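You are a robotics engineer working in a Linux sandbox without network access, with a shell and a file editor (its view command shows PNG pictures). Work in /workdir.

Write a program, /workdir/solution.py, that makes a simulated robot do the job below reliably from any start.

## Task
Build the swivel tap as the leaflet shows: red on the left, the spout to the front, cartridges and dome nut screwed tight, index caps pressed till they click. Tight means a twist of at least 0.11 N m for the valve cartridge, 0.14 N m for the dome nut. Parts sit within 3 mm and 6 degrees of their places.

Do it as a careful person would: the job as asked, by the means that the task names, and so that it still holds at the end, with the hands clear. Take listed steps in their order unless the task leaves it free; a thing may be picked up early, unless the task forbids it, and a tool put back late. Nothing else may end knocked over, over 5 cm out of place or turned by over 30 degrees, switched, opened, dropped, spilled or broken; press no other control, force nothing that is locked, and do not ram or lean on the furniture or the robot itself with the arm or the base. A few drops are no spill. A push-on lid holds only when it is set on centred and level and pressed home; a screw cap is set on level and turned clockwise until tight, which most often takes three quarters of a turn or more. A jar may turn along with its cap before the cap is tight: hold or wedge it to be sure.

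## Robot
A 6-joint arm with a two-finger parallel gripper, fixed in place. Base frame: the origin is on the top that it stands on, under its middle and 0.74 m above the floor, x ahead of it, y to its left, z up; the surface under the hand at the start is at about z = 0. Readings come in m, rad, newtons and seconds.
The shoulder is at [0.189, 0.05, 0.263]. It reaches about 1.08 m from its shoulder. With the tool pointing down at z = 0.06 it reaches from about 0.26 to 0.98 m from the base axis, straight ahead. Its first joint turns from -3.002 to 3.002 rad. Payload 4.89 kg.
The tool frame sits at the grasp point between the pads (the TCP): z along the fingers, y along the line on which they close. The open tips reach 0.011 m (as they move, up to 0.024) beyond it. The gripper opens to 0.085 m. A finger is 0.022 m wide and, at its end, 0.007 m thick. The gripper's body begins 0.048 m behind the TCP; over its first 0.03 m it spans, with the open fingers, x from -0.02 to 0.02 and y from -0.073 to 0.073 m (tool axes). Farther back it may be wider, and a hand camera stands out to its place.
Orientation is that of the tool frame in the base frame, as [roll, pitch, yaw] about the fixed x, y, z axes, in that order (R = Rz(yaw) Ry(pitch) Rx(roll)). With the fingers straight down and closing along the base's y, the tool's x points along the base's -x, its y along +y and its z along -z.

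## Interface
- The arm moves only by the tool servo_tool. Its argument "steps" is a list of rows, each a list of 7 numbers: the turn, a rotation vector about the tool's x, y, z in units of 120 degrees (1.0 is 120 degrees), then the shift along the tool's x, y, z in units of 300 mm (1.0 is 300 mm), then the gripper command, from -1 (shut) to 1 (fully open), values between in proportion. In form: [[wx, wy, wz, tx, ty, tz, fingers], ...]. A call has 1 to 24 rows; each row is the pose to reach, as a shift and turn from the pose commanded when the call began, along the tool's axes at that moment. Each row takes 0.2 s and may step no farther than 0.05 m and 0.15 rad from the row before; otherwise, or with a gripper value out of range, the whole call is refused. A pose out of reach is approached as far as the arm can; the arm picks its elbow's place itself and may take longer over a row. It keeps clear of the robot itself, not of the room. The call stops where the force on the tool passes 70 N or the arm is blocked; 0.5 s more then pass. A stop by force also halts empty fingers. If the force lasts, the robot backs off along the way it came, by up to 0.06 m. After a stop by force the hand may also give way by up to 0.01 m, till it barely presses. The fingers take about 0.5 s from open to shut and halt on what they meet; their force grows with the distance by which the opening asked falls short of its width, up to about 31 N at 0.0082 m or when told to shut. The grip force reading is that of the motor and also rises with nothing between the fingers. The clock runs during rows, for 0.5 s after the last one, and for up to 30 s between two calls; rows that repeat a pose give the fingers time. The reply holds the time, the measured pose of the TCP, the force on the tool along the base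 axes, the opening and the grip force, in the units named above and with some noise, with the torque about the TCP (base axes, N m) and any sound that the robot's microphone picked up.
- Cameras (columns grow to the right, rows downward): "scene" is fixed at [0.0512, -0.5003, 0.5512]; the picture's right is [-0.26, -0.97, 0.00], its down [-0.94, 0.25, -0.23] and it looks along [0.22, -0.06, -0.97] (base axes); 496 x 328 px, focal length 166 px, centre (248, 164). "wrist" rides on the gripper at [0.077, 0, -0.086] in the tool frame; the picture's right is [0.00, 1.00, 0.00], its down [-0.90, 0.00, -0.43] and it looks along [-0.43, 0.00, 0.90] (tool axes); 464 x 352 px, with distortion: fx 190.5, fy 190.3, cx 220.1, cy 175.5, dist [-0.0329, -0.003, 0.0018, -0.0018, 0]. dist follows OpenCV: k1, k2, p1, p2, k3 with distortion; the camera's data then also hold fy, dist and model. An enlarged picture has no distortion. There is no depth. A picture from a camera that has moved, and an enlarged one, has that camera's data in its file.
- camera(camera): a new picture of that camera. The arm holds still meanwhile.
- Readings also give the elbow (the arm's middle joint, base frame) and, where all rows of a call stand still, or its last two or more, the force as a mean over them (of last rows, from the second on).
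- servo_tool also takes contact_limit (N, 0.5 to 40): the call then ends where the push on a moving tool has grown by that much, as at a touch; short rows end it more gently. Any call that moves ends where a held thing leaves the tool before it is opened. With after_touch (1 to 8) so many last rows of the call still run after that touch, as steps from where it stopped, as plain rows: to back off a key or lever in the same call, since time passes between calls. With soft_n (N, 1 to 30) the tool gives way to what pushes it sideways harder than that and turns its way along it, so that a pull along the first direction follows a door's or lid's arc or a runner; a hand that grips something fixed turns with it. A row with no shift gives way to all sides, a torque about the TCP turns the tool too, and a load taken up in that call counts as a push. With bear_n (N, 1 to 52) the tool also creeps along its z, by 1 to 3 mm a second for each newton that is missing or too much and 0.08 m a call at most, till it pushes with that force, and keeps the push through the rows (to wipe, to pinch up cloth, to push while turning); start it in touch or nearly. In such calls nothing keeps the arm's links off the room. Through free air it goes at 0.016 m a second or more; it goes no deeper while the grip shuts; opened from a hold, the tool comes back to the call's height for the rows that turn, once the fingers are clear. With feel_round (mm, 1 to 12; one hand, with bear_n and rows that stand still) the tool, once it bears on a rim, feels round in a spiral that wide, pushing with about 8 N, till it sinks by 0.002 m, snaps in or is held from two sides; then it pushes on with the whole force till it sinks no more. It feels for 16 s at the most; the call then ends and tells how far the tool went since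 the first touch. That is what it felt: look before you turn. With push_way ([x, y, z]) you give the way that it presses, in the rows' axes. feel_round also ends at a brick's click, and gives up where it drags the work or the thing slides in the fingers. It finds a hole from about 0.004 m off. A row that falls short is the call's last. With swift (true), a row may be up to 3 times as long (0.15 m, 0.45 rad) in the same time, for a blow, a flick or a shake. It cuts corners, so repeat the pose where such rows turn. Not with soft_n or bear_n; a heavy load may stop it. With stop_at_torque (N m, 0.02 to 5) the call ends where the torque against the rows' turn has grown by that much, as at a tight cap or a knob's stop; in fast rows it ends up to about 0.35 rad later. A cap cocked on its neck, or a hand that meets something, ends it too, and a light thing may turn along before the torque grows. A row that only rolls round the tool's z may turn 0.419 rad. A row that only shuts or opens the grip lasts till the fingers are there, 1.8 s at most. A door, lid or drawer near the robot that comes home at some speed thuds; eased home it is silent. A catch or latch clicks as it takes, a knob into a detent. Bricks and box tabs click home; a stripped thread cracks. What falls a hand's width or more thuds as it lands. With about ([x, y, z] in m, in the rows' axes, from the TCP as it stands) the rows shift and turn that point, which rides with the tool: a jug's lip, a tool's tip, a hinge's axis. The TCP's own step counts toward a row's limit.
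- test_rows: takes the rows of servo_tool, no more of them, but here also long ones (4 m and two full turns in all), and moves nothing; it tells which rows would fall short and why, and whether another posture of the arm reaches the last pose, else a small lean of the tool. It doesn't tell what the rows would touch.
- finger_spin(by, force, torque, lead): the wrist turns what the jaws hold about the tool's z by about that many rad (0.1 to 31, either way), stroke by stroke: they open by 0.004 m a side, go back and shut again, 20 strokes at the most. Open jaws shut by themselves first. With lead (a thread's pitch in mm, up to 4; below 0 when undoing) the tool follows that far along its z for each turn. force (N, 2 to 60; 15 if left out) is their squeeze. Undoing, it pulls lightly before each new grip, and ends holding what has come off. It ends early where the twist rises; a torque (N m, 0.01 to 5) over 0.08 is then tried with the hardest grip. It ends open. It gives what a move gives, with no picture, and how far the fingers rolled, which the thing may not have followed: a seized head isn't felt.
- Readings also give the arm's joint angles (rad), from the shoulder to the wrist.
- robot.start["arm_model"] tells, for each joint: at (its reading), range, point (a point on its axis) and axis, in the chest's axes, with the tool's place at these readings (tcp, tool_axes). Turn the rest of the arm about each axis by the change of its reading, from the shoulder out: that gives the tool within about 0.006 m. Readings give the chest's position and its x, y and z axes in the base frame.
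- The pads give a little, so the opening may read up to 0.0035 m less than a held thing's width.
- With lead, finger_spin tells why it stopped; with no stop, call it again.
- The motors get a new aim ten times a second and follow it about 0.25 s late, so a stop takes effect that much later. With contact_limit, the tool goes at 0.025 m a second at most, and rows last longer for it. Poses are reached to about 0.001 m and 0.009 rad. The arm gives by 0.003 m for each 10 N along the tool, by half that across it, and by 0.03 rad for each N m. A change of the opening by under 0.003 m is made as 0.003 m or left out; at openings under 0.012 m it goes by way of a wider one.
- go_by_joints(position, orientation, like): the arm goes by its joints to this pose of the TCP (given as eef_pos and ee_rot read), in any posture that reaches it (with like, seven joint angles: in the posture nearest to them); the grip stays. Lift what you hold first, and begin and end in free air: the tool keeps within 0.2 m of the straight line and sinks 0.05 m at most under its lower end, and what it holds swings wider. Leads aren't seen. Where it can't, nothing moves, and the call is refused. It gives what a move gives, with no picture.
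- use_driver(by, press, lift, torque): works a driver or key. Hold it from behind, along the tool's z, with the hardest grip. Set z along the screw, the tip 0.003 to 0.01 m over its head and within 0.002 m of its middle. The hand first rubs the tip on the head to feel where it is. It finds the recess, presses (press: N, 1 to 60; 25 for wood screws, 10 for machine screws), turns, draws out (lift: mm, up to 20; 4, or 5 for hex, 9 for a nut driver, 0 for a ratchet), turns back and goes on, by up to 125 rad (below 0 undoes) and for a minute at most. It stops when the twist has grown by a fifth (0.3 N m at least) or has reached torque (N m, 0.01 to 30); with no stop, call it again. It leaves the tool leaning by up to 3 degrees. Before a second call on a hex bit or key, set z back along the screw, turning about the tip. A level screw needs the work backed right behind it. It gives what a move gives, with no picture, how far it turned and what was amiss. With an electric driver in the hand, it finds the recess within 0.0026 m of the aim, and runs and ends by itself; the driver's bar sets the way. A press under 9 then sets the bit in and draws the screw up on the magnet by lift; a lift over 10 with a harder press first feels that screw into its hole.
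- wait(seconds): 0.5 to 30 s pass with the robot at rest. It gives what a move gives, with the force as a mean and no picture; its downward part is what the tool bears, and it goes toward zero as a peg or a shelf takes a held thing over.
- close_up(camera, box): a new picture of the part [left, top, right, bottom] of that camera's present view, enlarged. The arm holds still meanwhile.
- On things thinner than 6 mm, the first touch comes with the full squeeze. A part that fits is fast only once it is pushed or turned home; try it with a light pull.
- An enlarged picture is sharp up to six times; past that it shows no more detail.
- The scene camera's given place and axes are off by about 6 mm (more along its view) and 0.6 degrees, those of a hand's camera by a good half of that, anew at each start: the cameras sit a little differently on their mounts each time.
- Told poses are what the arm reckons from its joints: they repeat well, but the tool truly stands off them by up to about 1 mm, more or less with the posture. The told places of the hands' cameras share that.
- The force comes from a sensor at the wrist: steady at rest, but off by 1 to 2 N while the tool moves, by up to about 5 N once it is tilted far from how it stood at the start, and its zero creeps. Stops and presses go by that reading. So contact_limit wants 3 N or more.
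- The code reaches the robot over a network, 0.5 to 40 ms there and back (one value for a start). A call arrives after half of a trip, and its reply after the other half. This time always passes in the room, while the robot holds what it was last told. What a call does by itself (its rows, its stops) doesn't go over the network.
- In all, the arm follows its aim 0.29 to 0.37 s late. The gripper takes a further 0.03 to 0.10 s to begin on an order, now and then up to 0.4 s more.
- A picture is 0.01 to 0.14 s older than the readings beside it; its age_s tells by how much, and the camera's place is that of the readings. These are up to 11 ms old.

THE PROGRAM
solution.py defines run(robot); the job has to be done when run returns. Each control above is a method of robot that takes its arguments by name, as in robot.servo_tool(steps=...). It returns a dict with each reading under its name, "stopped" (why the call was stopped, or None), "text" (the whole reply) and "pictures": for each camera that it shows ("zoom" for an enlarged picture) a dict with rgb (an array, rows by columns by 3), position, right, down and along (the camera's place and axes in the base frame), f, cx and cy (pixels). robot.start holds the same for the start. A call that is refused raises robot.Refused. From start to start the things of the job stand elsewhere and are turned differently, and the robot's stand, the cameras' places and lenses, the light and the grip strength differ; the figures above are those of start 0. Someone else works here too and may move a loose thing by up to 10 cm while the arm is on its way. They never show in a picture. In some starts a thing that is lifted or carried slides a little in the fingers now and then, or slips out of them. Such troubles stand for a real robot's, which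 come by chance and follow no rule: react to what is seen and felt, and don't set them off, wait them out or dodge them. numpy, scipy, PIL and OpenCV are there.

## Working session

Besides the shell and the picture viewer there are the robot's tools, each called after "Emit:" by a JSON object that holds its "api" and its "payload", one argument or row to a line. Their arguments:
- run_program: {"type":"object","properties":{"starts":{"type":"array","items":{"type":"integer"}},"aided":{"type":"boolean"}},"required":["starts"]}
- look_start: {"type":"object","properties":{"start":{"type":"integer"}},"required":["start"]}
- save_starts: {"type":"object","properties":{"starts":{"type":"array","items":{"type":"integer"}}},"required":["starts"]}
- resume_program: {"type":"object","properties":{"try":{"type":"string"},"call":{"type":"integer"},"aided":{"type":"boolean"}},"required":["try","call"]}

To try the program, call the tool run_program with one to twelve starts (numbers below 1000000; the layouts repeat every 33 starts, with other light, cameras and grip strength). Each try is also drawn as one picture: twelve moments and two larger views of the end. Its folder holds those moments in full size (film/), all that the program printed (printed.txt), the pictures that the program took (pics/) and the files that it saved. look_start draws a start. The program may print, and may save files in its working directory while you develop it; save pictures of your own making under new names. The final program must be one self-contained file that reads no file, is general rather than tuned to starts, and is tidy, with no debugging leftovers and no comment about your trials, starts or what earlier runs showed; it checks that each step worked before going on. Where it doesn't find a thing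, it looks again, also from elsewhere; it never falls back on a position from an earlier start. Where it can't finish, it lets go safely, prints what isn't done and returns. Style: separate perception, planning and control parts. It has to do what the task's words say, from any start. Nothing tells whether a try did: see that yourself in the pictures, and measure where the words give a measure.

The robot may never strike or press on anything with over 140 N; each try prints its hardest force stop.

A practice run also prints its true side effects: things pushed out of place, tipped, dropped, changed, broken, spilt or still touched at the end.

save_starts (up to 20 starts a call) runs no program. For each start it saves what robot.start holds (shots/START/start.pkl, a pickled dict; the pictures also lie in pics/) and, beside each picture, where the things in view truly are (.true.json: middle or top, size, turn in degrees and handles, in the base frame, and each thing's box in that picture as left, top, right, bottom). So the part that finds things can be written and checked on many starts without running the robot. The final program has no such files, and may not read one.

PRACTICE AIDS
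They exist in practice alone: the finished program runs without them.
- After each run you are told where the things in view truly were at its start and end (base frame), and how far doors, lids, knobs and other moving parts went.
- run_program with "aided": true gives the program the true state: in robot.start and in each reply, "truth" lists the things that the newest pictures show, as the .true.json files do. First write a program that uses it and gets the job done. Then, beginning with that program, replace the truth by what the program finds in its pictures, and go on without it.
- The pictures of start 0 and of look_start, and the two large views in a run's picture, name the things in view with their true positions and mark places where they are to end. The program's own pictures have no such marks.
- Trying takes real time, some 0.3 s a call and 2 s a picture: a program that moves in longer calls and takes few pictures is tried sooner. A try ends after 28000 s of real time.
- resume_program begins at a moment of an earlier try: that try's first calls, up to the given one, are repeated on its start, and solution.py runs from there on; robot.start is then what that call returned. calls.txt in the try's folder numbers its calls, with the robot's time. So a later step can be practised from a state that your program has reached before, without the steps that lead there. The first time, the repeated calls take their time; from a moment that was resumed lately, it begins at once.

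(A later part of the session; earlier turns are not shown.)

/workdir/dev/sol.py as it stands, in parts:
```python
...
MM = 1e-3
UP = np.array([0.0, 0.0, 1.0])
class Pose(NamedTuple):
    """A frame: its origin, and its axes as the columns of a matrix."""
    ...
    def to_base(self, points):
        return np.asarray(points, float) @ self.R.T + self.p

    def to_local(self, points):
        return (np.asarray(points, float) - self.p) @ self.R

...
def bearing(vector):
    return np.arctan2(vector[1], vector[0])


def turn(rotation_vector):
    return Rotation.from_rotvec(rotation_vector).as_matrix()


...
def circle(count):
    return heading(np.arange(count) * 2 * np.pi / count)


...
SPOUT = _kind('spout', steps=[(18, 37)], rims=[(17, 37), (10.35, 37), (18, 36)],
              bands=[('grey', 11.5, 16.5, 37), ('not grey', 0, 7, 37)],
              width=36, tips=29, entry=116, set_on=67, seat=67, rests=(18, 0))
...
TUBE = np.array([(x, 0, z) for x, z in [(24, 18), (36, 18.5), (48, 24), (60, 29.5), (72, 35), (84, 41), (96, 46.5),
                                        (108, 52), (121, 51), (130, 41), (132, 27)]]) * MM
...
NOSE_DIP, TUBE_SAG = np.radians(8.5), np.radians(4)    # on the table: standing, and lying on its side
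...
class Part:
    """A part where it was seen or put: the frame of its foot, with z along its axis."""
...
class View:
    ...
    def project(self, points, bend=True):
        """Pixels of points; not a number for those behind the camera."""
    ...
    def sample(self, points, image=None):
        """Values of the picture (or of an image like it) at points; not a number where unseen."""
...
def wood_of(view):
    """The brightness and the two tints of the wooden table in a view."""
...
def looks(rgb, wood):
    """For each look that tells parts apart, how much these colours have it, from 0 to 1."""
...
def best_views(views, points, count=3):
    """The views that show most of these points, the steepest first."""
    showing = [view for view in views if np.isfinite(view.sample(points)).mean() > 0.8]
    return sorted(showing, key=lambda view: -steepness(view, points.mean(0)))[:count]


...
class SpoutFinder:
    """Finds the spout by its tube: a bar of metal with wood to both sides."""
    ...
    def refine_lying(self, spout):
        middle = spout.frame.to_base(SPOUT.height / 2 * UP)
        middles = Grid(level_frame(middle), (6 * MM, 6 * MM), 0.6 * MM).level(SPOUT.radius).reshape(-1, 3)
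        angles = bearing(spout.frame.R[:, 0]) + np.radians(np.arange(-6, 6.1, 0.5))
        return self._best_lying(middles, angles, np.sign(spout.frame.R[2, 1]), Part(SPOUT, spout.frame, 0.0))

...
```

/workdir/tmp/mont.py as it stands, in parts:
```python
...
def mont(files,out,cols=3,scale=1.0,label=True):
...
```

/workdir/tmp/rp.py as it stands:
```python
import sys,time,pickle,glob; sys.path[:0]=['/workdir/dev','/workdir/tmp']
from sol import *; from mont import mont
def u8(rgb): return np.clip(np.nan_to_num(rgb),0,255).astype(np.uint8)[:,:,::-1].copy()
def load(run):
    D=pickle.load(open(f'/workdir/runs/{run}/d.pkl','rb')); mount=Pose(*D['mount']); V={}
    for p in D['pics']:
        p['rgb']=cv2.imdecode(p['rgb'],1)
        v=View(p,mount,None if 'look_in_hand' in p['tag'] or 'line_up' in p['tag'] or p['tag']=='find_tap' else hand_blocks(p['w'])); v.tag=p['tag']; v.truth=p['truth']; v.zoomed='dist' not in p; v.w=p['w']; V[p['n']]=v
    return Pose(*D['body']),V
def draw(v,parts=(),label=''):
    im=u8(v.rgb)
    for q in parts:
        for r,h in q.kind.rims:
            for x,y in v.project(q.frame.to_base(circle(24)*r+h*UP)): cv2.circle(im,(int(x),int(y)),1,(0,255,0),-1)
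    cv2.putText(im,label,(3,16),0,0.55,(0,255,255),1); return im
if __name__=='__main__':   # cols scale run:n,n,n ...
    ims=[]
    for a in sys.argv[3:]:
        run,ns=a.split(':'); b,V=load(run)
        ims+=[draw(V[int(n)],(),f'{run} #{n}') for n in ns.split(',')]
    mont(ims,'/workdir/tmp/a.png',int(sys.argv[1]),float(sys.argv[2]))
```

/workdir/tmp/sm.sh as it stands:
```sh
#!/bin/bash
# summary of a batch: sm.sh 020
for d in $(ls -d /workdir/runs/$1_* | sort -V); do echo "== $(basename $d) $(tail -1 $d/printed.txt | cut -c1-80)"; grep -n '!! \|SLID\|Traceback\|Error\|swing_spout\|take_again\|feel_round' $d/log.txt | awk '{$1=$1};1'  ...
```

Emit:
{"api": "run_program", "payload": {
  "starts": [0,2,3,8,10,13,16,19],
  "aided": true
}}

```text
start 0: the program ran to its end; ended at 1040 s after 565 calls; force stops 0; side effects: none; picture: runs/020_start0/film.png
truly, at the start (base frame, m): base ring middle [0.237, -0.647, 0.005], turned 29.0 degrees; valve shroud middle [0.479, -0.86, 0.015], turned -99.0 degrees; fluted handle middle [0.459, -0.671, 0.012], turned -44.0 degrees; base ring middle [0.389, -0.449, 0.005], turned 71.0 degrees; valve shroud middle [0.139, -0.383, 0.015], turned 55.0 degrees; fluted handle middle [0.329, -0.754, 0.012], turned -54.0 degrees; bearing ring middle [0.492, -0.775, 0.005], turned 110.0 degrees; swivel spout middle [-0.006, -0.365, 0.048], turned 149.0 degrees; valve cartridge middle [0.012, -0.481, 0.041], turned 129.0 degrees; index cap middle [0.205, -0.591, 0.006], turned 172.0 degrees; valve cartridge middle [0.046, -0.524, 0.041], turned 129.0 degrees; index cap middle [0.166, -0.617, 0.006], turned 118.0 degrees; dome nut middle [0.136, -0.289, 0.01], turned -78.0 degrees
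truly, at the end (base frame, m): base ring middle [0.252, -0.49, 0.063], turned 23.0 degrees; valve shroud middle [0.252, -0.489, 0.083], turned -134.0 degrees; fluted handle middle [0.359, -0.597, 0.111], turned -74.0 degrees; base ring middle [0.36, -0.597, 0.063], turned 30.0 degrees; valve shroud middle [0.36, -0.597, 0.083], turned 66.0 degrees; fluted handle middle [0.252, -0.49, 0.111], turned -69.0 degrees; bearing ring middle [0.305, -0.544, 0.063], turned 110.0 degrees; swivel spout middle [0.35, -0.5, 0.096], turned 134.0 degrees; index cap middle [0.359, -0.597, 0.13], turned 97.0 degrees; index cap middle [0.252, -0.489, 0.13], turned 118.0 degrees; dome nut middle [0.305, -0.543, 0.115], turned -50.0 degrees; leaflet middle [0.02, -0.777, 0.133], turned 135.0 degrees; peg stand middle [0.0, -0.466, 0.027], turned 129.0 degrees
calls 565 t 1040.2 cpu 47

start 2: the program ran to its end; ended at 1027 s after 494 calls; force stops 0; side effects: none; picture: runs/020_start2/film.png
truly, at the start (base frame, m): base ring middle [0.804, -0.089, 0.005], turned -31.0 degrees; valve shroud middle [0.473, -0.027, 0.015], turned -41.0 degrees; fluted handle middle [0.54, -0.24, 0.012], turned 10.0 degrees; base ring middle [0.564, 0.08, 0.005], turned -180.0 degrees; valve shroud middle [0.6, -0.019, 0.015], turned -146.0 degrees; fluted handle middle [0.322, -0.029, 0.012], turned -15.0 degrees; bearing ring middle [0.349, -0.177, 0.004], turned -84.0 degrees; swivel spout middle [0.944, -0.021, 0.047], turned 5.0 degrees; valve cartridge middle [0.862, 0.062, 0.041], turned -16.0 degrees; index cap middle [0.658, 0.022, 0.006], turned -6.0 degrees; valve cartridge middle [0.809, 0.077, 0.041], turned -16.0 degrees; index cap middle [0.695, -0.057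, 0.006], turned -73.0 degrees; dome nut middle [0.885, -0.19, 0.01], turned -145.0 degrees
truly, at the end (base frame, m): base ring middle [0.676, -0.132, 0.063], turned -46.0 degrees; valve shroud middle [0.676, -0.133, 0.083], turned -13.0 degrees; fluted handle middle [0.524, -0.132, 0.111], turned 41.0 degrees; base ring middle [0.523, -0.132, 0.063], turned 165.0 degrees; valve shroud middle [0.524, -0.133, 0.083], turned -133.0 degrees; fluted handle middle [0.675, -0.132, 0.111], turned -30.0 degrees; bearing ring middle [0.599, -0.133, 0.062], turned -53.0 degrees; swivel spout middle [0.6, -0.194, 0.096], turned 0.0 degrees; index cap middle [0.523, -0.132, 0.13], turned -6.0 degrees; index cap middle [0.675, -0.132, 0.13], turned -87.0 degrees; dome nut middle [0.599, -0.132, 0.114], turned -135.0 degrees
calls 494 t 1027.1 cpu 49

start 3: the program ran to its end; ended at 1019 s after 472 calls; force stops 0; side effects: none; picture: runs/020_start3/film.png
truly, at the start (base frame, m): base ring middle [0.784, -0.261, 0.005], turned -61.0 degrees; valve shroud middle [0.365, -0.062, 0.015], turned -89.0 degrees; fluted handle middle [0.431, -0.346, 0.012], turned 59.0 degrees; base ring middle [0.604, -0.277, 0.005], turned -70.0 degrees; valve shroud middle [0.666, 0.044, 0.015], turned 166.0 degrees; fluted handle middle [0.537, -0.002, 0.012], turned 0.0 degrees; bearing ring middle [0.303, -0.225, 0.004], turned 38.0 degrees; swivel spout middle [1.014, -0.079, 0.047], turned 3.0 degrees; valve cartridge middle [0.935, 0.008, 0.041], turned -18.0 degrees; valve cartridge middle [0.882, 0.024, 0.041], turned -18.0 degrees; dome nut middle [0.789, -0.092, 0.01], turned 24.0 degrees
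truly, at the end (base frame, m): base ring middle [0.676, -0.132, 0.063], turned -61.0 degrees; valve shroud middle [0.677, -0.131, 0.083], turned -89.0 degrees; fluted handle middle [0.524, -0.132, 0.111], turned 59.0 degrees; base ring middle [0.525, -0.131, 0.063], turned -41.0 degrees; valve shroud middle [0.524, -0.132, 0.083], turned 151.0 degrees; fluted handle middle [0.677, -0.132, 0.111], turned -15.0 degrees; swivel spout middle [0.6, -0.194, 0.096], turned 0.0 degrees; index cap middle [0.524, -0.132, 0.13], turned 49.0 degrees; index cap middle [0.676, -0.132, 0.13], turned 179.0 degrees; dome nut middle [0.6, -0.132, 0.114], turned 150.0 degrees
spout: a guarded move ended early: stopped in row 3: the held thing left the tool; the commanded pose is now the measured one.
calls 472 t 1018.7 cpu 52

start 8: the program ran to its end; ended at 942 s after 434 calls; force stops 0; side effects: none; picture: runs/020_start8/film.png
truly, at the start (base frame, m): base ring middle [0.97, -0.119, 0.005], turned -158.0 degrees; valve shroud middle [0.346, -0.001, 0.015], turned -112.0 degrees; fluted handle middle [0.583, 0.13, 0.012], turned 39.0 degrees; base ring middle [0.453, -0.169, 0.005], turned -151.0 degrees; valve shroud middle [0.45, 0.089, 0.015], turned 66.0 degrees; fluted handle middle [0.235, -0.136, 0.012], turned -158.0 degrees; bearing ring middle [0.55, 0.054, 0.005], turned -146.0 degrees; swivel spout middle [0.973, -0.037, 0.015], turned 39.0 degrees; valve cartridge middle [0.881, 0.043, 0.041], turned 2.0 degrees; index cap middle [0.603, -0.008, 0.006], turned 1.0 degrees; valve cartridge middle [0.826, 0.041, 0.041], turned 2.0 degrees; index cap middle [0.528, -0.006, 0.006], turned 19.0 degrees; dome nut middle [0.778, -0.096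, 0.01], turned 53.0 degrees
truly, at the end (base frame, m): base ring middle [0.626, -0.081, 0.063], turned -12.0 degrees; valve shroud middle [0.626, -0.083, 0.083], turned -93.0 degrees; fluted handle middle [0.583, 0.13, 0.012], turned 39.0 degrees; base ring middle [0.475, -0.082, 0.063], turned 89.0 degrees; valve shroud middle [0.474, -0.082, 0.083], turned 50.0 degrees; fluted handle middle [0.235, -0.136, 0.012], turned -158.0 degrees; bearing ring middle [0.551, -0.082, 0.063], turned -132.0 degrees; swivel spout middle [0.913, -0.107, 0.015], turned 178.0 degrees; valve cartridge middle [0.474, -0.082, 0.097], turned -72.0 degrees; index cap middle [0.603, -0.008, 0.006], turned 1.0 degrees; valve cartridge middle [0.626, -0.082, 0.097], turned 2.0 degrees; index cap middle [0.528, -0.006, 0.006], turned 19.0 degrees; dome nut middle [0.778, -0.096, 0.01], turned 53.0 degrees; leaflet middle [0.58, 0.294, 0.133], turned 0.0 degrees
spout: the spout is not where it was.
spout: the spout is not where it was.
spout: the fingers did not close on the spout as they should.
spout: the fingers did not close on the spout as they should.
spout: the spout is not where it was.
spout: the spout is not where it was.
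Stopped: the spout could not be fitted.
Not done: spout at the middle station.
Not done: handle at the red station.
Not done: handle at the blue station.
Not done: dome nut at the middle station.
Not done: red cap at the red station.
Not done: blue cap at the blue station.
calls 434 t 941.7 cpu 243

start 10: the program ran to its end; ended at 968 s after 585 calls; force stops 0; side effects: none; picture: runs/020_start10/film.png
truly, at the start (base frame, m): base ring middle [0.293, -0.952, 0.005], turned -110.0 degrees; valve shroud middle [0.016, -0.353, 0.015], turned -139.0 degrees; fluted handle middle [0.275, -0.273, 0.012], turned 15.0 degrees; base ring middle [0.406, -0.508, 0.005], turned -98.0 degrees; valve shroud middle [0.094, -0.525, 0.015], turned -122.0 degrees; fluted handle middle [0.196, -0.147, 0.012], turned 169.0 degrees; bearing ring middle [0.397, -0.353, 0.005], turned 74.0 degrees; swivel spout middle [0.353, -0.805, 0.048], turned -75.0 degrees; valve cartridge middle [0.421, -0.709, 0.041], turned -96.0 degrees; valve cartridge middle [0.426, -0.654, 0.041], turned -96.0 degrees; dome nut middle [0.254, -0.621, 0.01], turned -46.0 degrees
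truly, at the end (base frame, m): base ring middle [0.218, -0.526, 0.063], turned -138.0 degrees; valve shroud middle [0.016, -0.353, 0.015], turned -139.0 degrees; fluted handle middle [0.275, -0.273, 0.012], turned 15.0 degrees; base ring middle [0.218, -0.374, 0.063], turned -112.0 degrees; valve shroud middle [0.094, -0.525, 0.015], turned -122.0 degrees; fluted handle middle [0.196, -0.147, 0.012], turned 169.0 degrees; bearing ring middle [0.218, -0.451, 0.063], turned 45.0 degrees; swivel spout middle [0.353, -0.805, 0.048], turned -75.0 degrees; valve cartridge middle [0.218, -0.374, 0.097], turned 119.0 degrees; index cap middle [0.294, -0.406, 0.006], turned -8.0 degrees; valve cartridge middle [0.218, -0.526, 0.097], turned -120.0 degrees; index cap middle [0.288, -0.556, 0.006], turned -78.0 degrees; dome nut middle [0.254, -0.621, 0.01], turned -46.0 degrees; leaflet middle [0.597, -0.45, 0.133], turned -90.0 degrees
bearing ring: it does not sit in its place.
bearing ring: it is nowhere to be seen.
bearing ring: it is nowhere to be seen.
bearing ring: it is nowhere to be seen.
bearing ring: it is nowhere to be seen.
bearing ring: it is nowhere to be seen.
Stopped: the bearing ring could not be fitted.
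Not done: bearing ring at the middle station.
Not done: shroud at the red station.
Not done: shroud at the blue station.
Not done: spout at the middle station.
Not done: handle at the red station.
Not done: handle at the blue station.
Not done: dome nut at the middle station.
Not done: red cap at the red station.
Not done: blue cap at the blue station.
calls 585 t 967.9 cpu 208

start 13: the program ran to its end; ended at 1025 s after 478 calls; force stops 0; side effects: none; picture: runs/020_start13/film.png
truly, at the start (base frame, m): base ring middle [0.352, 0.111, 0.005], turned 8.0 degrees; valve shroud middle [0.726, -0.172, 0.015], turned -82.0 degrees; fluted handle middle [0.533, -0.256, 0.012], turned -88.0 degrees; base ring middle [0.656, 0.083, 0.005], turned -102.0 degrees; valve shroud middle [0.382, -0.153, 0.015], turned -23.0 degrees; fluted handle middle [0.386, -0.236, 0.012], turned -120.0 degrees; bearing ring middle [0.816, -0.055, 0.005], turned 128.0 degrees; swivel spout middle [0.185, -0.157, 0.032], turned -13.0 degrees; valve cartridge middle [0.22, -0.214, 0.041], turned 163.0 degrees; index cap middle [0.579, -0.172, 0.006], turned 179.0 degrees; valve cartridge middle [0.272, -0.23, 0.041], turned 163.0 degrees; index cap middle [0.535, -0.198, 0.006], turned 149.0 degrees; dome nut middle [0.391, 0.006, 0.01], turned 163.0 degrees
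truly, at the end (base frame, m): base ring middle [0.626, -0.069, 0.063], turned 25.0 degrees; valve shroud middle [0.626, -0.069, 0.083], turned -67.0 degrees; fluted handle middle [0.474, -0.068, 0.111], turned -73.0 degrees; base ring middle [0.474, -0.068, 0.063], turned -134.0 degrees; valve shroud middle [0.474, -0.068, 0.083], turned -69.0 degrees; fluted handle middle [0.626, -0.068, 0.111], turned 45.0 degrees; bearing ring middle [0.55, -0.069, 0.063], turned 113.0 degrees; swivel spout middle [0.55, -0.006, 0.096], turned 180.0 degrees; index cap middle [0.626, -0.068, 0.13], turned 120.0 degrees; index cap middle [0.474, -0.068, 0.13], turned 149.0 degrees; dome nut middle [0.55, -0.068, 0.115], turned 166.0 degrees; leaflet middle [0.547, -0.447, 0.133], turned 178.0 degrees
calls 478 t 1025.5 cpu 46

start 16: the program ran to its end; ended at 956 s after 446 calls; force stops 0; side effects: none; picture: runs/020_start16/film.png
truly, at the start (base frame, m): base ring middle [0.401, -0.175, 0.005], turned -47.0 degrees; valve shroud middle [0.695, -0.121, 0.015], turned -149.0 degrees; fluted handle middle [0.884, -0.347, 0.012], turned 158.0 degrees; base ring middle [0.73, -0.374, 0.005], turned -55.0 degrees; valve shroud middle [0.533, -0.398, 0.015], turned -99.0 degrees; fluted handle middle [0.6, -0.111, 0.012], turned 11.0 degrees; bearing ring middle [0.796, -0.124, 0.005], turned 56.0 degrees; swivel spout middle [0.199, -0.253, 0.048], turned 166.0 degrees; valve cartridge middle [0.251, -0.358, 0.041], turned 146.0 degrees; index cap middle [0.649, -0.35, 0.006], turned 66.0 degrees; valve cartridge middle [0.296, -0.389, 0.041], turned 146.0 degrees; index cap middle [0.482, -0.343, 0.006], turned 106.0 degrees; dome nut middle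 [0.433, -0.3, 0.01], turned -162.0 degrees
truly, at the end (base frame, m): base ring middle [0.676, -0.217, 0.063], turned -32.0 degrees; valve shroud middle [0.524, -0.218, 0.083], turned -119.0 degrees; fluted handle middle [0.524, -0.218, 0.111], turned 146.0 degrees; base ring middle [0.525, -0.218, 0.063], turned -56.0 degrees; valve shroud middle [0.677, -0.218, 0.083], turned -84.0 degrees; fluted handle middle [0.676, -0.217, 0.111], turned 43.0 degrees; bearing ring middle [0.6, -0.218, 0.063], turned 56.0 degrees; swivel spout middle [0.6, -0.156, 0.096], turned -179.0 degrees; index cap middle [0.676, -0.218, 0.13], turned 80.0 degrees; index cap middle [0.524, -0.218, 0.13], turned 110.0 degrees; dome nut middle [0.6, -0.218, 0.115], turned -80.0 degrees; leaflet middle [0.535, -0.599, 0.133], turned 178.0 degrees
calls 446 t 956.2 cpu 45

start 19: the program ran to its end; ended at 1048 s after 478 calls; force stops 0; side effects: none; picture: runs/020_start19/film.png
truly, at the start (base frame, m): base ring middle [0.812, -0.298, 0.005], turned -88.0 degrees; valve shroud middle [0.4, -0.026, 0.015], turned -16.0 degrees; fluted handle middle [0.474, -0.221, 0.012], turned 177.0 degrees; base ring middle [0.582, 0.027, 0.005], turned 74.0 degrees; valve shroud middle [0.683, 0.042, 0.015], turned 98.0 degrees; fluted handle middle [0.65, -0.256, 0.012], turned -86.0 degrees; bearing ring middle [0.358, -0.102, 0.005], turned 98.0 degrees; swivel spout middle [0.952, -0.006, 0.025], turned 98.0 degrees; index cap middle [0.636, -0.036, 0.006], turned 121.0 degrees; valve cartridge middle [0.829, 0.054, 0.041], turned 8.0 degrees; index cap middle [0.748, 0.01, 0.006], turned 27.0 degrees; dome nut middle [0.935, -0.133, 0.01], turned 139.0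 degrees
truly, at the end (base frame, m): base ring middle [0.524, -0.132, 0.063], turned 174.0 degrees; valve shroud middle [0.524, -0.132, 0.083], turned -16.0 degrees; fluted handle middle [0.675, -0.131, 0.111], turned 57.0 degrees; base ring middle [0.675, -0.131, 0.063], turned 59.0 degrees; valve shroud middle [0.676, -0.131, 0.083], turned 69.0 degrees; fluted handle middle [0.524, -0.131, 0.111], turned 3.0 degrees; swivel spout middle [0.6, -0.194, 0.096], turned 1.0 degrees; index cap middle [0.523, -0.132, 0.13], turned 167.0 degrees; index cap middle [0.675, -0.131, 0.13], turned 12.0 degrees; dome nut middle [0.599, -0.131, 0.115], turned 133.0 degrees
base ring: a guarded move ended early: stopped in row 4: the held thing left the tool; the commanded pose is now the measured one.
calls 478 t 1047.8 cpu 59
```

```bash
cd /workdir; tmp/sm.sh 020 7; echo; grep -n "check_seat <bearing" -A14 runs/020_start10/log.txt | grep -v "servo_" | awk '{$1=$1};1' | cut -c1-220 | head; grep -n "look_closely.*bearing" runs/020_start10/log.txt | awk '{$1=$1};1' | cut -c1-220
```

```text
== 020_start0 calls 565 t 1040.2 cpu 47
187: #174 263s servo_ 3 {'bear_n': 10, 'feel_round': 4} [251.4, -489.9, 106.9] F [-0.4, -1.1, 1.4] w 24.0 30.7 the tool went since the first touch: [-
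== 020_start2 calls 494 t 1027.1 cpu 49
217: held #175 bearing ring  lean 0.4 s 0.83> moved [0.1, 0.3, -1.1] SLID
== 020_start3 calls 472 t 1018.7 cpu 52
106: held #97 blue cartridge  lean 0.1 s 0.85> moved [0.4, -0.1, 17.3] SLID
345: !! pick a guarded move ended early: stopped in row 3: the held thing left the tool; the commanded pose is now the measured one
== 020_start8 calls 434 t 941.7 cpu 243
333: !! grasp the spout is not where it was
425: !! grasp the fingers did not close on the spout as they should
521: !! grasp the spout is not where it was
558: !! build the spout could not be fitted
== 020_start10 calls 585 t 967.9 cpu 208
81: held #82 red cartridge  lean 0.3 s 0.94> moved [2.1, 0.3, 0.4] SLID
121: held #111 blue cartridge  lean 1.1 s 0.95> moved [0.9, -0.0, 3.0] SLID
255: held #208 bearing ring  lean 0.5 s 0.75> moved [0.6, -0.0, -0.5] SLID
271: !! check_seat it does not sit in its place
331: !! fetch it is nowhere to be seen
635: !! build the bearing ring could not be fitted
== 020_start13 calls 478 t 1025.5 cpu 46
== 020_start16 calls 446 t 956.2 cpu 45
74: #76 103s servo_ 3 {'bear_n': 10, 'feel_round': 4} [675.7, -217.9, 107.2] F [-0.4, -0.3, 2.1] w 22.1 36.5 the tool went since the first touch: [-0.
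122: #113 236s servo_ 3 {'bear_n': 10, 'feel_round': 4} [523.5, -217.4, 106.8] F [0.8, 0.4, 1.4] w 22.5 36.7 the tool went since the first touch: [-0.
569: #432 938s servo_ 3 {'bear_n': 10, 'feel_round': 4} [523.8, -218.4, 151.1] F [1.2, 0.9, 1.0] w 18.5 37.0 the tool went since the first touch: [-0.
== 020_start19 calls 478 t 1047.8 cpu 59
64: held #66 red cartridge  lean 0.4 s 0.97> moved [-1.0, 0.6, 3.5] SLID
140: !! pick a guarded move ended early: stopped in row 4: the held thing left the tool; the commanded pose is now the measured one

264: check_seat <bearing ring [218.1, -450.1, 58.0] lean 0.0 yaw -180.0 s 1.00>
265- look_closely #216 <bearing ring [218.1, -450.1, 58.0] lean 0.0 yaw -180.0 s 1.00> -> <bearing ring [219.6, -447.8, 65.2] lean 4.8 yaw 180.0 s 0.58> 0.2s
266- truth bearing ring [0.218, -0.451, 0.063] 45.0 0
268- go #218 -> <opt 0.03 [218.1, -514.2, 171.0] > 0.0s
269- look_closely #219 <bearing ring [218.1, -450.1, 58.0] lean 0.0 yaw -180.0 s 1.00> -> <bearing ring [218.0, -449.2, 58.3] lean 13.2 yaw -179.8 s 0.55> 0.3s
270- truth bearing ring [0.218, -0.451, 0.063] 45.0 0
271- !! check_seat it does not sit in its place
272- recover <bearing ring [218.1, -450.1, 58.0] lean 0.0 yaw -180.0 s 1.00>
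273- let_go
277- go #223 -> <opt 0.00 [218.1, -514.2, 171.0] > 0.0s
242: look_closely #198 <bearing ring [397.3, -352.5, 0.0] lean 0.0 yaw 0.0 s 0.77> -> <bearing ring [397.2, -352.4, 0.0] lean 0.0 yaw 0.0 s 0.96> 0.1s
265: look_closely #216 <bearing ring [218.1, -450.1, 58.0] lean 0.0 yaw -180.0 s 1.00> -> <bearing ring [219.6, -447.8, 65.2] lean 4.8 yaw 180.0 s 0.58> 0.2s
269: look_closely #219 <bearing ring [218.1, -450.1, 58.0] lean 0.0 yaw -180.0 s 1.00> -> <bearing ring [218.0, -449.2, 58.3] lean 13.2 yaw -179.8 s 0.55> 0.3s
278: look_closely #224 <bearing ring [218.1, -450.1, 58.0] lean 0.0 yaw -180.0 s 1.00> -> <bearing ring [218.6, -449.6, 86.8] lean 4.6 yaw 179.9 s 0.54> 0.5s
```

```bash
cd /workdir; grep -n "<spout\|!! pick\|set_down" runs/020_start8/log.txt | grep -v make_room | awk '{$1=$1};1' | cut -c1-160 | head -40; grep -h "spout <" runs/020_start*/log.txt | awk '{$1=$1};1' | grep "^spout" | cut -c1-120
```

```text
28: <spout [1034.7, -2.5, 18.0] lean 90.0 yaw -176.0 s 1.00>
173: set_down
325: pick <spout [1034.7, -2.5, 18.0] lean 90.0 yaw -176.0 s 1.00>
326: grasp <spout [1034.7, -2.5, 18.0] lean 90.0 yaw -176.0 s 1.00>
334: !! pick the spout is not where it was
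336: recover <spout [549.6, -81.8, 67.0] lean 0.0 yaw -90.1 s 1.00>
353: <spout [1034.4, 0.8, 18.0] lean 90.0 yaw -174.0 s 1.00>
361: pick <spout [1034.4, 0.8, 18.0] lean 90.0 yaw -174.0 s 1.00>
362: grasp <spout [1034.4, 0.8, 18.0] lean 90.0 yaw -174.0 s 1.00>
375: set_down
382: pick <spout [874.6, -107.2, 18.0] lean 90.0 yaw -174.0 s 1.00>
383: grasp <spout [874.6, -107.2, 18.0] lean 90.0 yaw -174.0 s 1.00>
388: !! pick the spout is not where it was
390: recover <spout [549.6, -81.8, 67.0] lean 0.0 yaw -90.1 s 1.00>
408: <spout [869.7, -109.1, 18.0] lean 90.0 yaw -173.5 s 1.00>
416: pick <spout [869.7, -109.1, 18.0] lean 90.0 yaw -173.5 s 1.00>
417: grasp <spout [869.7, -109.1, 18.0] lean 90.0 yaw -173.5 s 1.00>
426: !! pick the fingers did not close on the spout as they should
428: recover <spout [549.6, -81.8, 67.0] lean 0.0 yaw -90.1 s 1.00>
445: <spout [876.6, -100.7, 18.0] lean 90.0 yaw -165.0 s 1.00>
453: pick <spout [876.6, -100.7, 18.0] lean 90.0 yaw -165.0 s 1.00>
454: grasp <spout [876.6, -100.7, 18.0] lean 90.0 yaw -165.0 s 1.00>
463: !! pick the fingers did not close on the spout as they should
465: recover <spout [549.6, -81.8, 67.0] lean 0.0 yaw -90.1 s 1.00>
482: <spout [883.0, -87.7, 18.0] lean 90.0 yaw -154.5 s 1.00>
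490: pick <spout [883.0, -87.7, 18.0] lean 90.0 yaw -154.5 s 1.00>
491: grasp <spout [883.0, -87.7, 18.0] lean 90.0 yaw -154.5 s 1.00>
508: set_down
516: pick <spout [849.6, -132.2, 18.0] lean 90.0 yaw -5.5 s 1.00>
517: grasp <spout [849.6, -132.2, 18.0] lean 90.0 yaw -5.5 s 1.00>
522: !! pick the spout is not where it was
524: recover <spout [549.6, -81.8, 67.0] lean 0.0 yaw -90.1 s 1.00>
541: <spout [848.3, -133.6, 18.0] lean 90.0 yaw -5.0 s 1.00>
549: pick <spout [848.3, -133.6, 18.0] lean 90.0 yaw -5.0 s 1.00>
550: grasp <spout [848.3, -133.6, 18.0] lean 90.0 yaw -5.0 s 1.00>
556: !! pick the spout is not where it was
spout <spout [305.8, -543.1, 67.0] lean 0.0 yaw 45.0 s 0.64> [(134.0, 2)]
spout <spout [305.8, -543.1, 67.0] lean 0.0 yaw 44.0 s 0.64> [(134.0, 2)]
spout <spout [550.1, -68.2, 67.0] lean 0.0 yaw 90.1 s 0.66> [(180.0, 2)]
spout <spout [550.1, -68.2, 67.0] lean 0.0 yaw 90.1 s 0.70> [(180.0, 2)]
spout <spout [599.9, -218.0, 67.0] lean 0.0 yaw 90.5 s 0.64> [(-180.0, 2)]
spout <spout [599.9, -218.0, 67.0] lean 0.0 yaw 90.5 s 0.64> [(-179.0, 2)]
spout <spout [600.0, -130.8, 67.0] lean 0.0 yaw -88.8 s 0.68> [(1.0, 2)]
spout <spout [600.0, -130.8, 67.0] lean 0.0 yaw -88.3 s 0.64> [(1.0, 2)]
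spout <spout [599.1, -131.5, 67.0] lean 0.0 yaw -89.5 s 0.64> [(0.0, 2)]
spout <spout [599.1, -131.5, 67.0] lean 0.0 yaw -89.5 s 0.64> [(0.0, 2)]
spout <spout [599.9, -131.5, 67.0] lean 0.0 yaw -89.5 s 0.63> [(0.0, 2)]
spout <spout [599.9, -131.5, 67.0] lean 0.0 yaw -89.5 s 0.64> [(0.0, 2)]
```

```bash
cd /workdir; f(){ sed -n "$2p" runs/$1/log.txt | grep -v "servo_ 2 " | awk '{$1=$1};1' | sed 's/refused row [0-9, ]*/refused/; s/stopped in row \([0-9]*\): the force.*/touch \1/' | cut -c1-210; echo; }; f 020_start3 98,116; f 020_start16 68,78; f 020_start16 560,578; f 020_start8 326,333; f 020_start8 362,388; f 020_start8 417,425; cd tmp; python3 rp.py 3 1 020_start10:208,216,219 020_start3:97 020_start8:$(grep -A8 -n "grasp <spout" ../runs/020_start8/log.txt | grep -o "#[0-9]* [0-9]*s servo_ 1 " | head -3 | awk '{printf "%s%d", (NR>1?",":""), substr($1,2)+1}' | cut -d, -f1,3)
```

```text
#91 207s servo_ 4 {'contact_limit': 6} [882.1, 24.0, 45.0] F [0.1, -0.2, 0.4] w 36.0 0.1
#92 208s servo_ 1 [882.1, 24.0, 45.0] F [0.1, -0.2, 0.7] w 24.0 30.6
#93 210s servo_ 5 {'contact_limit': 15} [882.1, 23.9, 85.2] F [0.1, 0.2, -1.7] w 18.0 31.0
#94 212s servo_ 5 [882.1, 24.1, 119.0] F [-0.2, 0.1, -1.6] w 18.0 30.8
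set_on <blue cartridge [675.9, -131.4, 62.0] lean 0.0 yaw -90.0 s 1.00>
#96 215s servo_ 11 [675.2, -131.2, 190.0] F [0.3, 0.1, -1.0] w 17.5 30.8
go #96 -> <opt 0.03 [675.9, -131.4, 190.9] > 0.0s
line_up <blue cartridge [675.9, -131.4, 62.0] lean 0.0 yaw -90.0 s 1.00>
held #97 <blue cartridge [675.3, -131.2, 151.1] lean 0.1 yaw -30.2 s 1.00> -> <blue cartridge [674.9, -131.1, 133.7] lean 0.1 yaw -30.2 s 0.85> moved [0.4, -0.1, 17.3] SLID
#98 218s servo_ 10 {'contact_limit': 6} [675.2, -131.4, 134.1] F [0.2, 0.1, -0.5] w 17.5 30.5
#103 224s servo_ 4 {'contact_limit': 6} [675.5, -131.9, 124.4] F [0.3, 0.1, 0.0] w 17.5 30.4 touch 4
fasten <blue cartridge [675.9, -131.4, 62.0] lean 0.0 yaw -90.0 s 1.00>
#104 274s finger 0 {'by': 14.0, 'force': 20, 'torque': 0.2, 'lead': 2.0} [675.7, -131.1, 120.6] F [-0.1, 0.0, -0.4] w 27.5 0.0 fingers rolled: 13.998
#105 315s finger 0 {'by': 14.0, 'force': 20, 'torque': 0.2, 'lead': 2.0} [675.7, -131.5, 118.8] F [0.4, -0.2, -0.6] w 27.5 0.1 fingers rolled: 4.73 the twist at the wrist rose to the torque asked for
#106 316s servo_ 1 [675.7, -131.5, 118.8] F [0.4, 0.0, -0.5] w 31.5 0.1

#72 95s servo_ 5 {'contact_limit': 6} [677.3, -217.8, 111.7] F [-1.0, 0.6, -0.1] w 22.5 36.9 touch 5
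held #73 <red cartridge [676.4, -217.6, 72.6] lean 0.8 yaw 44.8 s 1.00> -> <red cartridge [676.7, -217.6, 72.5] lean 0.8 yaw 44.8 s 0.93> moved [-0.3, 0.2, 0.1]
#74 97s servo_ 3 {'contact_limit': 14} [676.8, -217.8, 111.3] F [-0.4, 0.3, -0.5] w 22.5 36.9 touch 3
held #75 <red cartridge [676.2, -217.6, 72.1] lean 0.8 yaw 44.8 s 1.00> -> <red cartridge [676.2, -217.5, 72.0] lean 0.8 yaw 44.8 s 0.96> moved [0.0, 0.1, 0.1]
#76 103s servo_ 3 {'bear_n': 10, 'feel_round': 4} [675.7, -217.9, 107.2] F [-0.4, -0.3, 2.1] w 22.1 36.5 the tool went since the first touch: [-0.001, -0.0001, -0.0041] stopped in row 3: it sank and bears again
#77 104s servo_ 1 {'contact_limit': 12} [675.7, -217.9, 107.2] F [-0.8, 0.4, 5.7] w 22.1 36.7
fasten <red cartridge [675.9, -217.9, 62.0] lean 0.0 yaw 90.0 s 1.00>
#78 155s finger 0 {'by': 14.0, 'force': 20, 'torque': 0.2, 'lead': 2.0} [675.7, -218.1, 103.8] F [0.1, -0.2, 0.6] w 34.0 0.1 fingers rolled: 13.998
#79 188s finger 0 {'by': 14.0, 'force': 20, 'torque': 0.2, 'lead': 2.0} [675.5, -217.8, 102.1] F [0.3, 0.1, 0.2] w 33.2 0.1 fingers rolled: 4.747 the twist at the wrist rose to the torque asked for

#425 928s servo_ 10 [524.6, -218.2, 178.4] F [0.2, 0.3, 0.0] w 18.5 36.6
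go #425 -> <opt 0.02 [523.9, -218.0, 178.1] > 0.0s
line_up <blue cap [523.9, -218.0, 123.0] lean 0.0 yaw 90.0 s 1.00>
held #426 <blue cap [524.6, -218.1, 152.3] lean 0.2 yaw 0.1 s 1.00> -> <blue cap [524.4, -217.8, 151.9] lean 0.5 yaw 0.1 s 0.96> moved [0.3, 0.1, 0.4]
#427 929s servo_ 3 {'contact_limit': 6} [524.3, -218.2, 162.0] F [0.5, 0.7, 0.2] w 18.5 36.3
#428 931s servo_ 5 {'contact_limit': 6} [524.5, -218.4, 156.5] F [-0.1, 0.2, 1.2] w 18.5 37.3 touch 5
held #429 <blue cap [524.3, -218.0, 130.0] lean 0.5 yaw -0.0 s 1.00> -> <blue cap [524.4, -218.1, 129.8] lean 0.6 yaw -0.0 s 0.96> moved [-0.2, 0.1, 0.2]
#430 932s servo_ 3 {'contact_limit': 14} [524.4, -218.3, 155.7] F [0.0, 0.7, 0.2] w 18.5 37.0 touch 3
held #431 <blue cap [524.3, -218.0, 129.0] lean 0.6 yaw -0.0 s 1.00> -> <blue cap [524.1, -217.7, 129.2] lean 5.7 yaw 0.1 s 0.94> moved [0.4, -0.0, -0.1]
#432 938s servo_ 3 {'bear_n': 10, 'feel_round': 4} [523.8, -218.4, 151.1] F [1.2, 0.9, 1.0] w 18.5 37.0 the tool went since the first touch: [-0.0006, 0.0, 0.0002] stopped in row 3: it sank and bears again, or 
#433 939s servo_ 1 {'contact_limit': 12} [523.9, -218.4, 150.9] F [0.2, 1.4, 5.4] w 18.5 37.2
fasten <blue cap [523.9, -218.0, 123.0] lean 0.0 yaw 90.0 s 1.00>
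#434 940s servo_ 1 [523.9, -218.4, 151.0] F [0.4, 0.4, 0.6] w 29.2 0.1
#435 942s servo_ 5 [523.5, -218.0, 179.1] F [0.4, 0.3, -0.1] w 29.2 0.0
press_home <blue cap [523.9, -218.0, 123.0] lean 0.0 yaw 90.0 s 1.00>
#436 943s servo_ 1 [523.5, -218.0, 179.1] F [0.3, 0.7, -0.4] w 0.0 28.6
#438 946s servo_ 15 {'contact_limit': 20} [524.2, -218.4, 161.6] F [-0.2, 0.6, 2.9] w 0.0 27.6 touch 10
#439 949s servo_ 11 {'contact_limit': 38} [524.2, -218.4, 160.5] F [-0.4, 0.7, 3.7] w 0.0 27.1 heard: snap touch 10

grasp <spout [1034.7, -2.5, 18.0] lean 90.0 yaw -176.0 s 1.00>
#251 541s servo_ 13 [976.3, -35.9, 119.3] F [-1.4, -1.0, -0.3] w 52.2 0.0
go #251 -> <opt 7.56 [976.6, -36.3, 120.7] <grip shift 23.0 tilt 86>> 0.0s
#252 542s servo_ 1 [976.3, -35.9, 119.3] F [-1.5, -0.8, -0.4] w 22.9 0.1
#255 545s servo_ 11 [968.7, -38.7, 119.3] F [-2.8, -3.1, 0.4] w 22.9 0.1
go #255 -> <opt 8.62 [968.7, -38.7, 119.9] <grip shift 23.0 tilt 73>> 0.0s
#256 546s servo_ 1 [968.6, -38.7, 119.2] F [-2.9, -3.2, 0.2] w 22.9 0.1
!! grasp the spout is not where it was

grasp <spout [1034.4, 0.8, 18.0] lean 90.0 yaw -174.0 s 1.00>
#279 603s servo_ 24 [977.2, -34.4, 121.4] F [-0.9, -1.3, -0.1] w 30.7 0.0
go #279 -> <opt 7.68 [977.5, -35.1, 120.7] <grip shift 23.0 tilt 86>> 0.0s
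#280 604s servo_ 1 [977.2, -34.4, 121.3] F [-0.8, -1.2, -0.1] w 22.9 0.1
#283 609s servo_ 11 {'contact_limit': 6} [978.1, -32.3, 37.8] F [-0.5, -1.3, 0.5] w 22.9 0.0
#287 613s servo_ 4 {'contact_limit': 6} [979.0, -32.8, 28.0] F [-0.8, -0.6, 0.0] w 22.9 0.0
#288 614s servo_ 1 [979.1, -32.8, 28.1] F [-2.6, -0.8, 3.4] w 18.1 32.4
#289 616s servo_ 5 {'contact_limit': 15} [979.0, -32.5, 67.4] F [-0.8, -0.6, -2.1] w 18.1 33.1
#290 618s servo_ 6 [978.7, -33.4, 121.1] F [-0.7, -0.9, -2.4] w 18.1 33.1
set_down
#292 621s servo_ 10 [817.8, -143.0, 122.0] F [-0.4, -0.6, -2.0] w 18.1 32.7
go #292 -> <opt 0.01 [817.7, -143.1, 122.7] > 0.3s
#293 625s servo_ 10 {'contact_limit': 5} [818.3, -142.5, 42.5] F [-0.9, -1.0, -1.8] w 18.1 33.3
#294 628s servo_ 10 {'contact_limit': 4} [818.4, -143.1, 28.0] F [-1.2, -0.9, 0.4] w 18.1 33.1 touch 10
#295 629s servo_ 1 [818.4, -143.1, 28.0] F [-0.9, -1.2, -0.1] w 23.3 0.1
#296 631s servo_ 8 [818.1, -142.8, 122.5] F [-0.5, -0.6, -0.8] w 23.3 0.1
pick <spout [874.6, -107.2, 18.0] lean 90.0 yaw -174.0 s 1.00>
grasp <spout [874.6, -107.2, 18.0] lean 90.0 yaw -174.0 s 1.00>
#298 635s servo_ 17 [878.8, -159.9, 121.2] F [-1.5, -2.9, 0.6] w 23.3 0.1
go #298 -> <opt 3.49 [879.4, -160.1, 120.8] <grip stand 50.0 tilt 45>> 0.0s
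#299 636s servo_ 1 [878.8, -159.9, 121.2] F [-1.5, -2.6, 0.3] w 50.0 0.0
!! grasp the spout is not where it was
!! pick the spout is not where it was

grasp <spout [869.7, -109.1, 18.0] lean 90.0 yaw -173.5 s 1.00>
#323 696s servo_ 12 [874.4, -159.8, 121.5] F [-1.3, -2.3, 0.8] w 58.1 0.1
go #323 -> <opt 3.45 [874.5, -160.1, 121.9] <grip stand 50.0 tilt 55>> 0.0s
#324 697s servo_ 1 [874.4, -159.8, 121.4] F [-1.2, -2.4, 0.6] w 50.0 0.1
#326 698s servo_ 4 [871.6, -161.0, 122.2] F [-1.0, -2.0, 0.4] w 50.0 0.1
#327 702s servo_ 10 {'contact_limit': 6} [871.6, -161.0, 43.0] F [-1.3, -1.7, 1.2] w 50.0 0.0
#328 703s servo_ 4 {'contact_limit': 6} [871.3, -160.9, 32.3] F [-1.4, -2.1, 0.8] w 50.0 0.1
#329 704s servo_ 1 [871.6, -160.6, 32.6] F [-1.0, -2.8, 1.2] w 8.1 32.3 stopped in row 1: the held thing left the tool; the commanded pose is now the measured one
!! grasp the fingers did not close on the spout as they should
```

View /workdir/tmp/a.png

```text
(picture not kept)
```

```bash
cd /workdir/tmp; cat > t30.py <<'E'
from rp import *
b,V=load('020_start8')
def lying(p,yaw,side):
    return Part(SPOUT,Pose(np.array(p)*MM,turn(np.radians(yaw)*UP)@turn([0,TUBE_SAG,0])@turn([side*np.pi/2,0,0])))
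ims=[]
for n,p,yaw in ((253,[1034.7,-2.5,18],-176),(257,[1034.7,-2.5,18],-176),(300,[874.6,-107.2,18],-174),(325,[869.7,-109.1,18],-173.5)):
    v=V[n]; best=None
    for side in (-1,1):
        s=SpoutFinder([v]).refine_lying(lying(p,yaw,side))
        if best is None or s.score>best.score: best=s
    print(n,np.round(best.frame.p/MM,1),np.degrees(bearing(best.frame.R[:,0])).round(1),round(best.score,2),[ (u['centre'],u['yaw'],u['tilt']) for u in v.truth if 'spout' in u['name']],np.round(best.frame.to_base([0.0615,0,0.0305]),4))
    im=draw(v,[best],str(n))
    for x,y in v.project(best.frame.to_base(TUBE)): cv2.circle(im,(int(x),int(y)),2,(0,0,255),-1)
    ims.append(im)
mont(ims,'/workdir/tmp/a.png',2,1.4)
E
python3 t30.py
```

```text
253 [1035.3    2.8   18. ] -174.0 0.69 [([0.973, -0.037, 0.015], 38.0, 92)] [ 0.9774 -0.0339  0.0137]
257 [1040.5    2.3   18. ] -175.5 0.1 [([0.973, -0.037, 0.015], 38.0, 92)] [ 0.9818 -0.0329  0.0137]
300 [ 873.8 -108.9   18. ] -179.0 0.18 [([0.812, -0.147, 0.015], 10.0, 90)] [ 0.813  -0.1405  0.0137]
325 [ 869.9 -110.2   18. ] -178.0 0.39 [([0.812, -0.147, 0.015], 10.0, 90)] [ 0.8097 -0.1428  0.0137]
```

View /workdir/tmp/a.png

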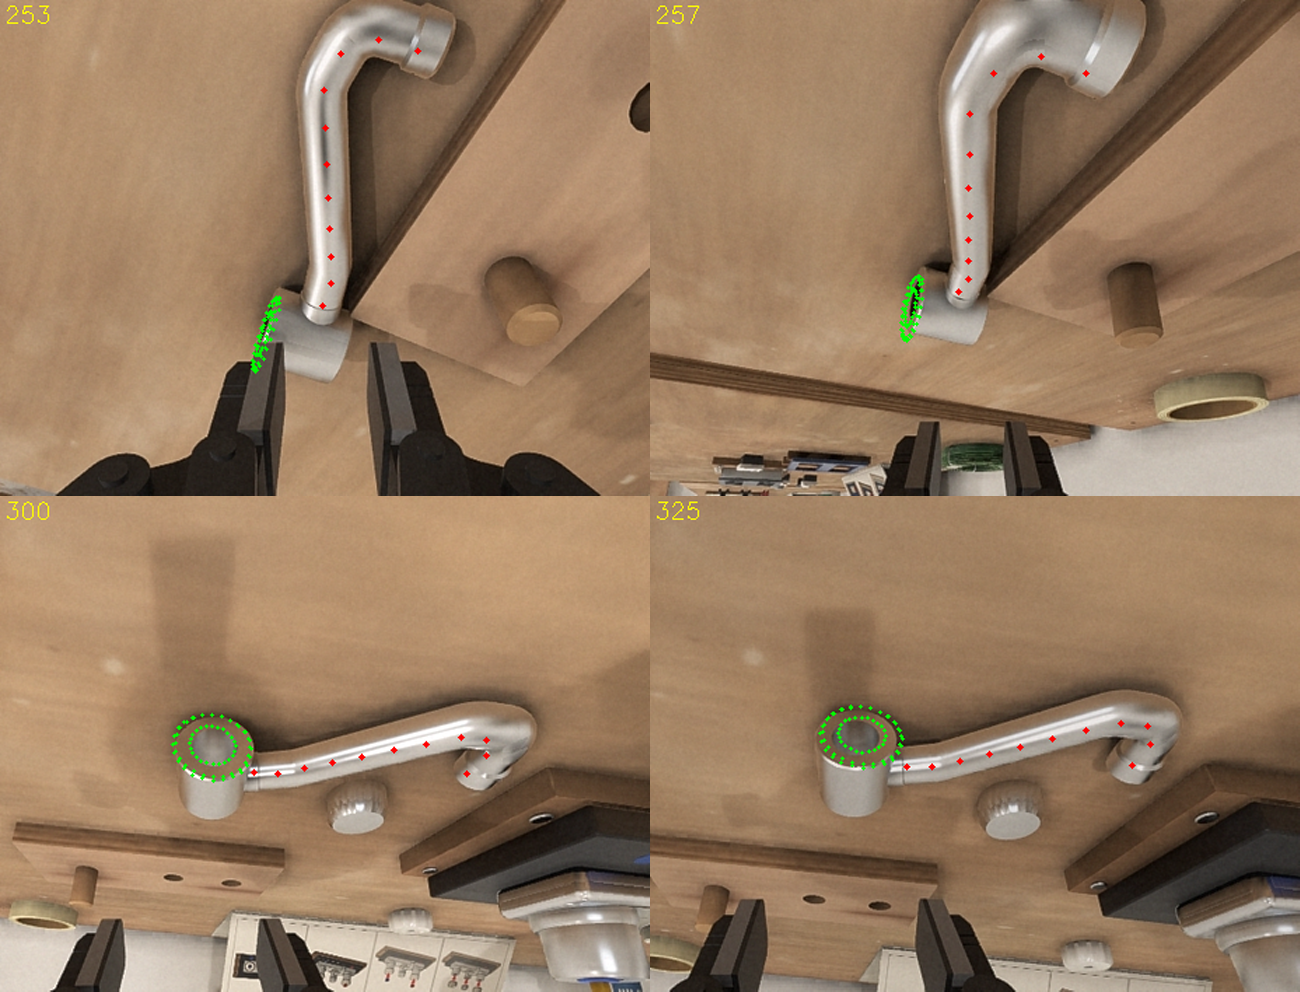

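```bash
cd /workdir/tmp; cat > t31.py <<'E'
from rp import *
b,V=load('020_start8')
R=turn(np.radians(-174)*UP)@turn([0,TUBE_SAG,0])
for side in(-1,1):
    f=Pose(np.array([1035.3,2.8,18])*MM,R@turn([side*np.pi/2,0,0]))
    if np.linalg.norm(f.to_base([0.0615,0,0.0305])-[0.973,-0.037,0.015])<0.01: break
print(side)
k=6; xs=np.arange(-30,160,1/k); zs=np.arange(75,-15,-1/k); X,Z=np.meshgrid(xs,zs); P=f.to_base(np.stack([X,0*X,Z],-1)*MM)
ims=[]
best=best_views([V[n] for n in V if V[n].tag.endswith('survey') and V[n].zoomed],f.to_base(TUBE),1)[0]
for v in (V[253],best):
    rgb=v.sample(P); im=u8(rgb)
    metal=1-looks(np.nan_to_num(rgb),wood_of(v))['wooden']
    c,_=cv2.findContours((metal>0.5).astype(np.uint8),cv2.RETR_LIST,cv2.CHAIN_APPROX_NONE); cv2.drawContours(im,c,-1,(255,0,0),1)
    for x in range(-30,160,10):
        for z in range(-10,76,10): cv2.circle(im,((x+30)*k,(75-z)*k),2 if x==0 or z==0 else 1,(0,255,0),-1)
    for x,_,z in TUBE/MM: cv2.circle(im,(int((x+30)*k),int((75-z)*k)),3,(0,0,255),-1)
    print(np.round(f.to_local(v.camera.p)/MM)); ims.append(im)
mont(ims,'/workdir/tmp/a.png',1,1)
E
python3 t31.py
```

```text
-1
[ 137. -189.   69.]
[ 121. -418.  -21.]
```

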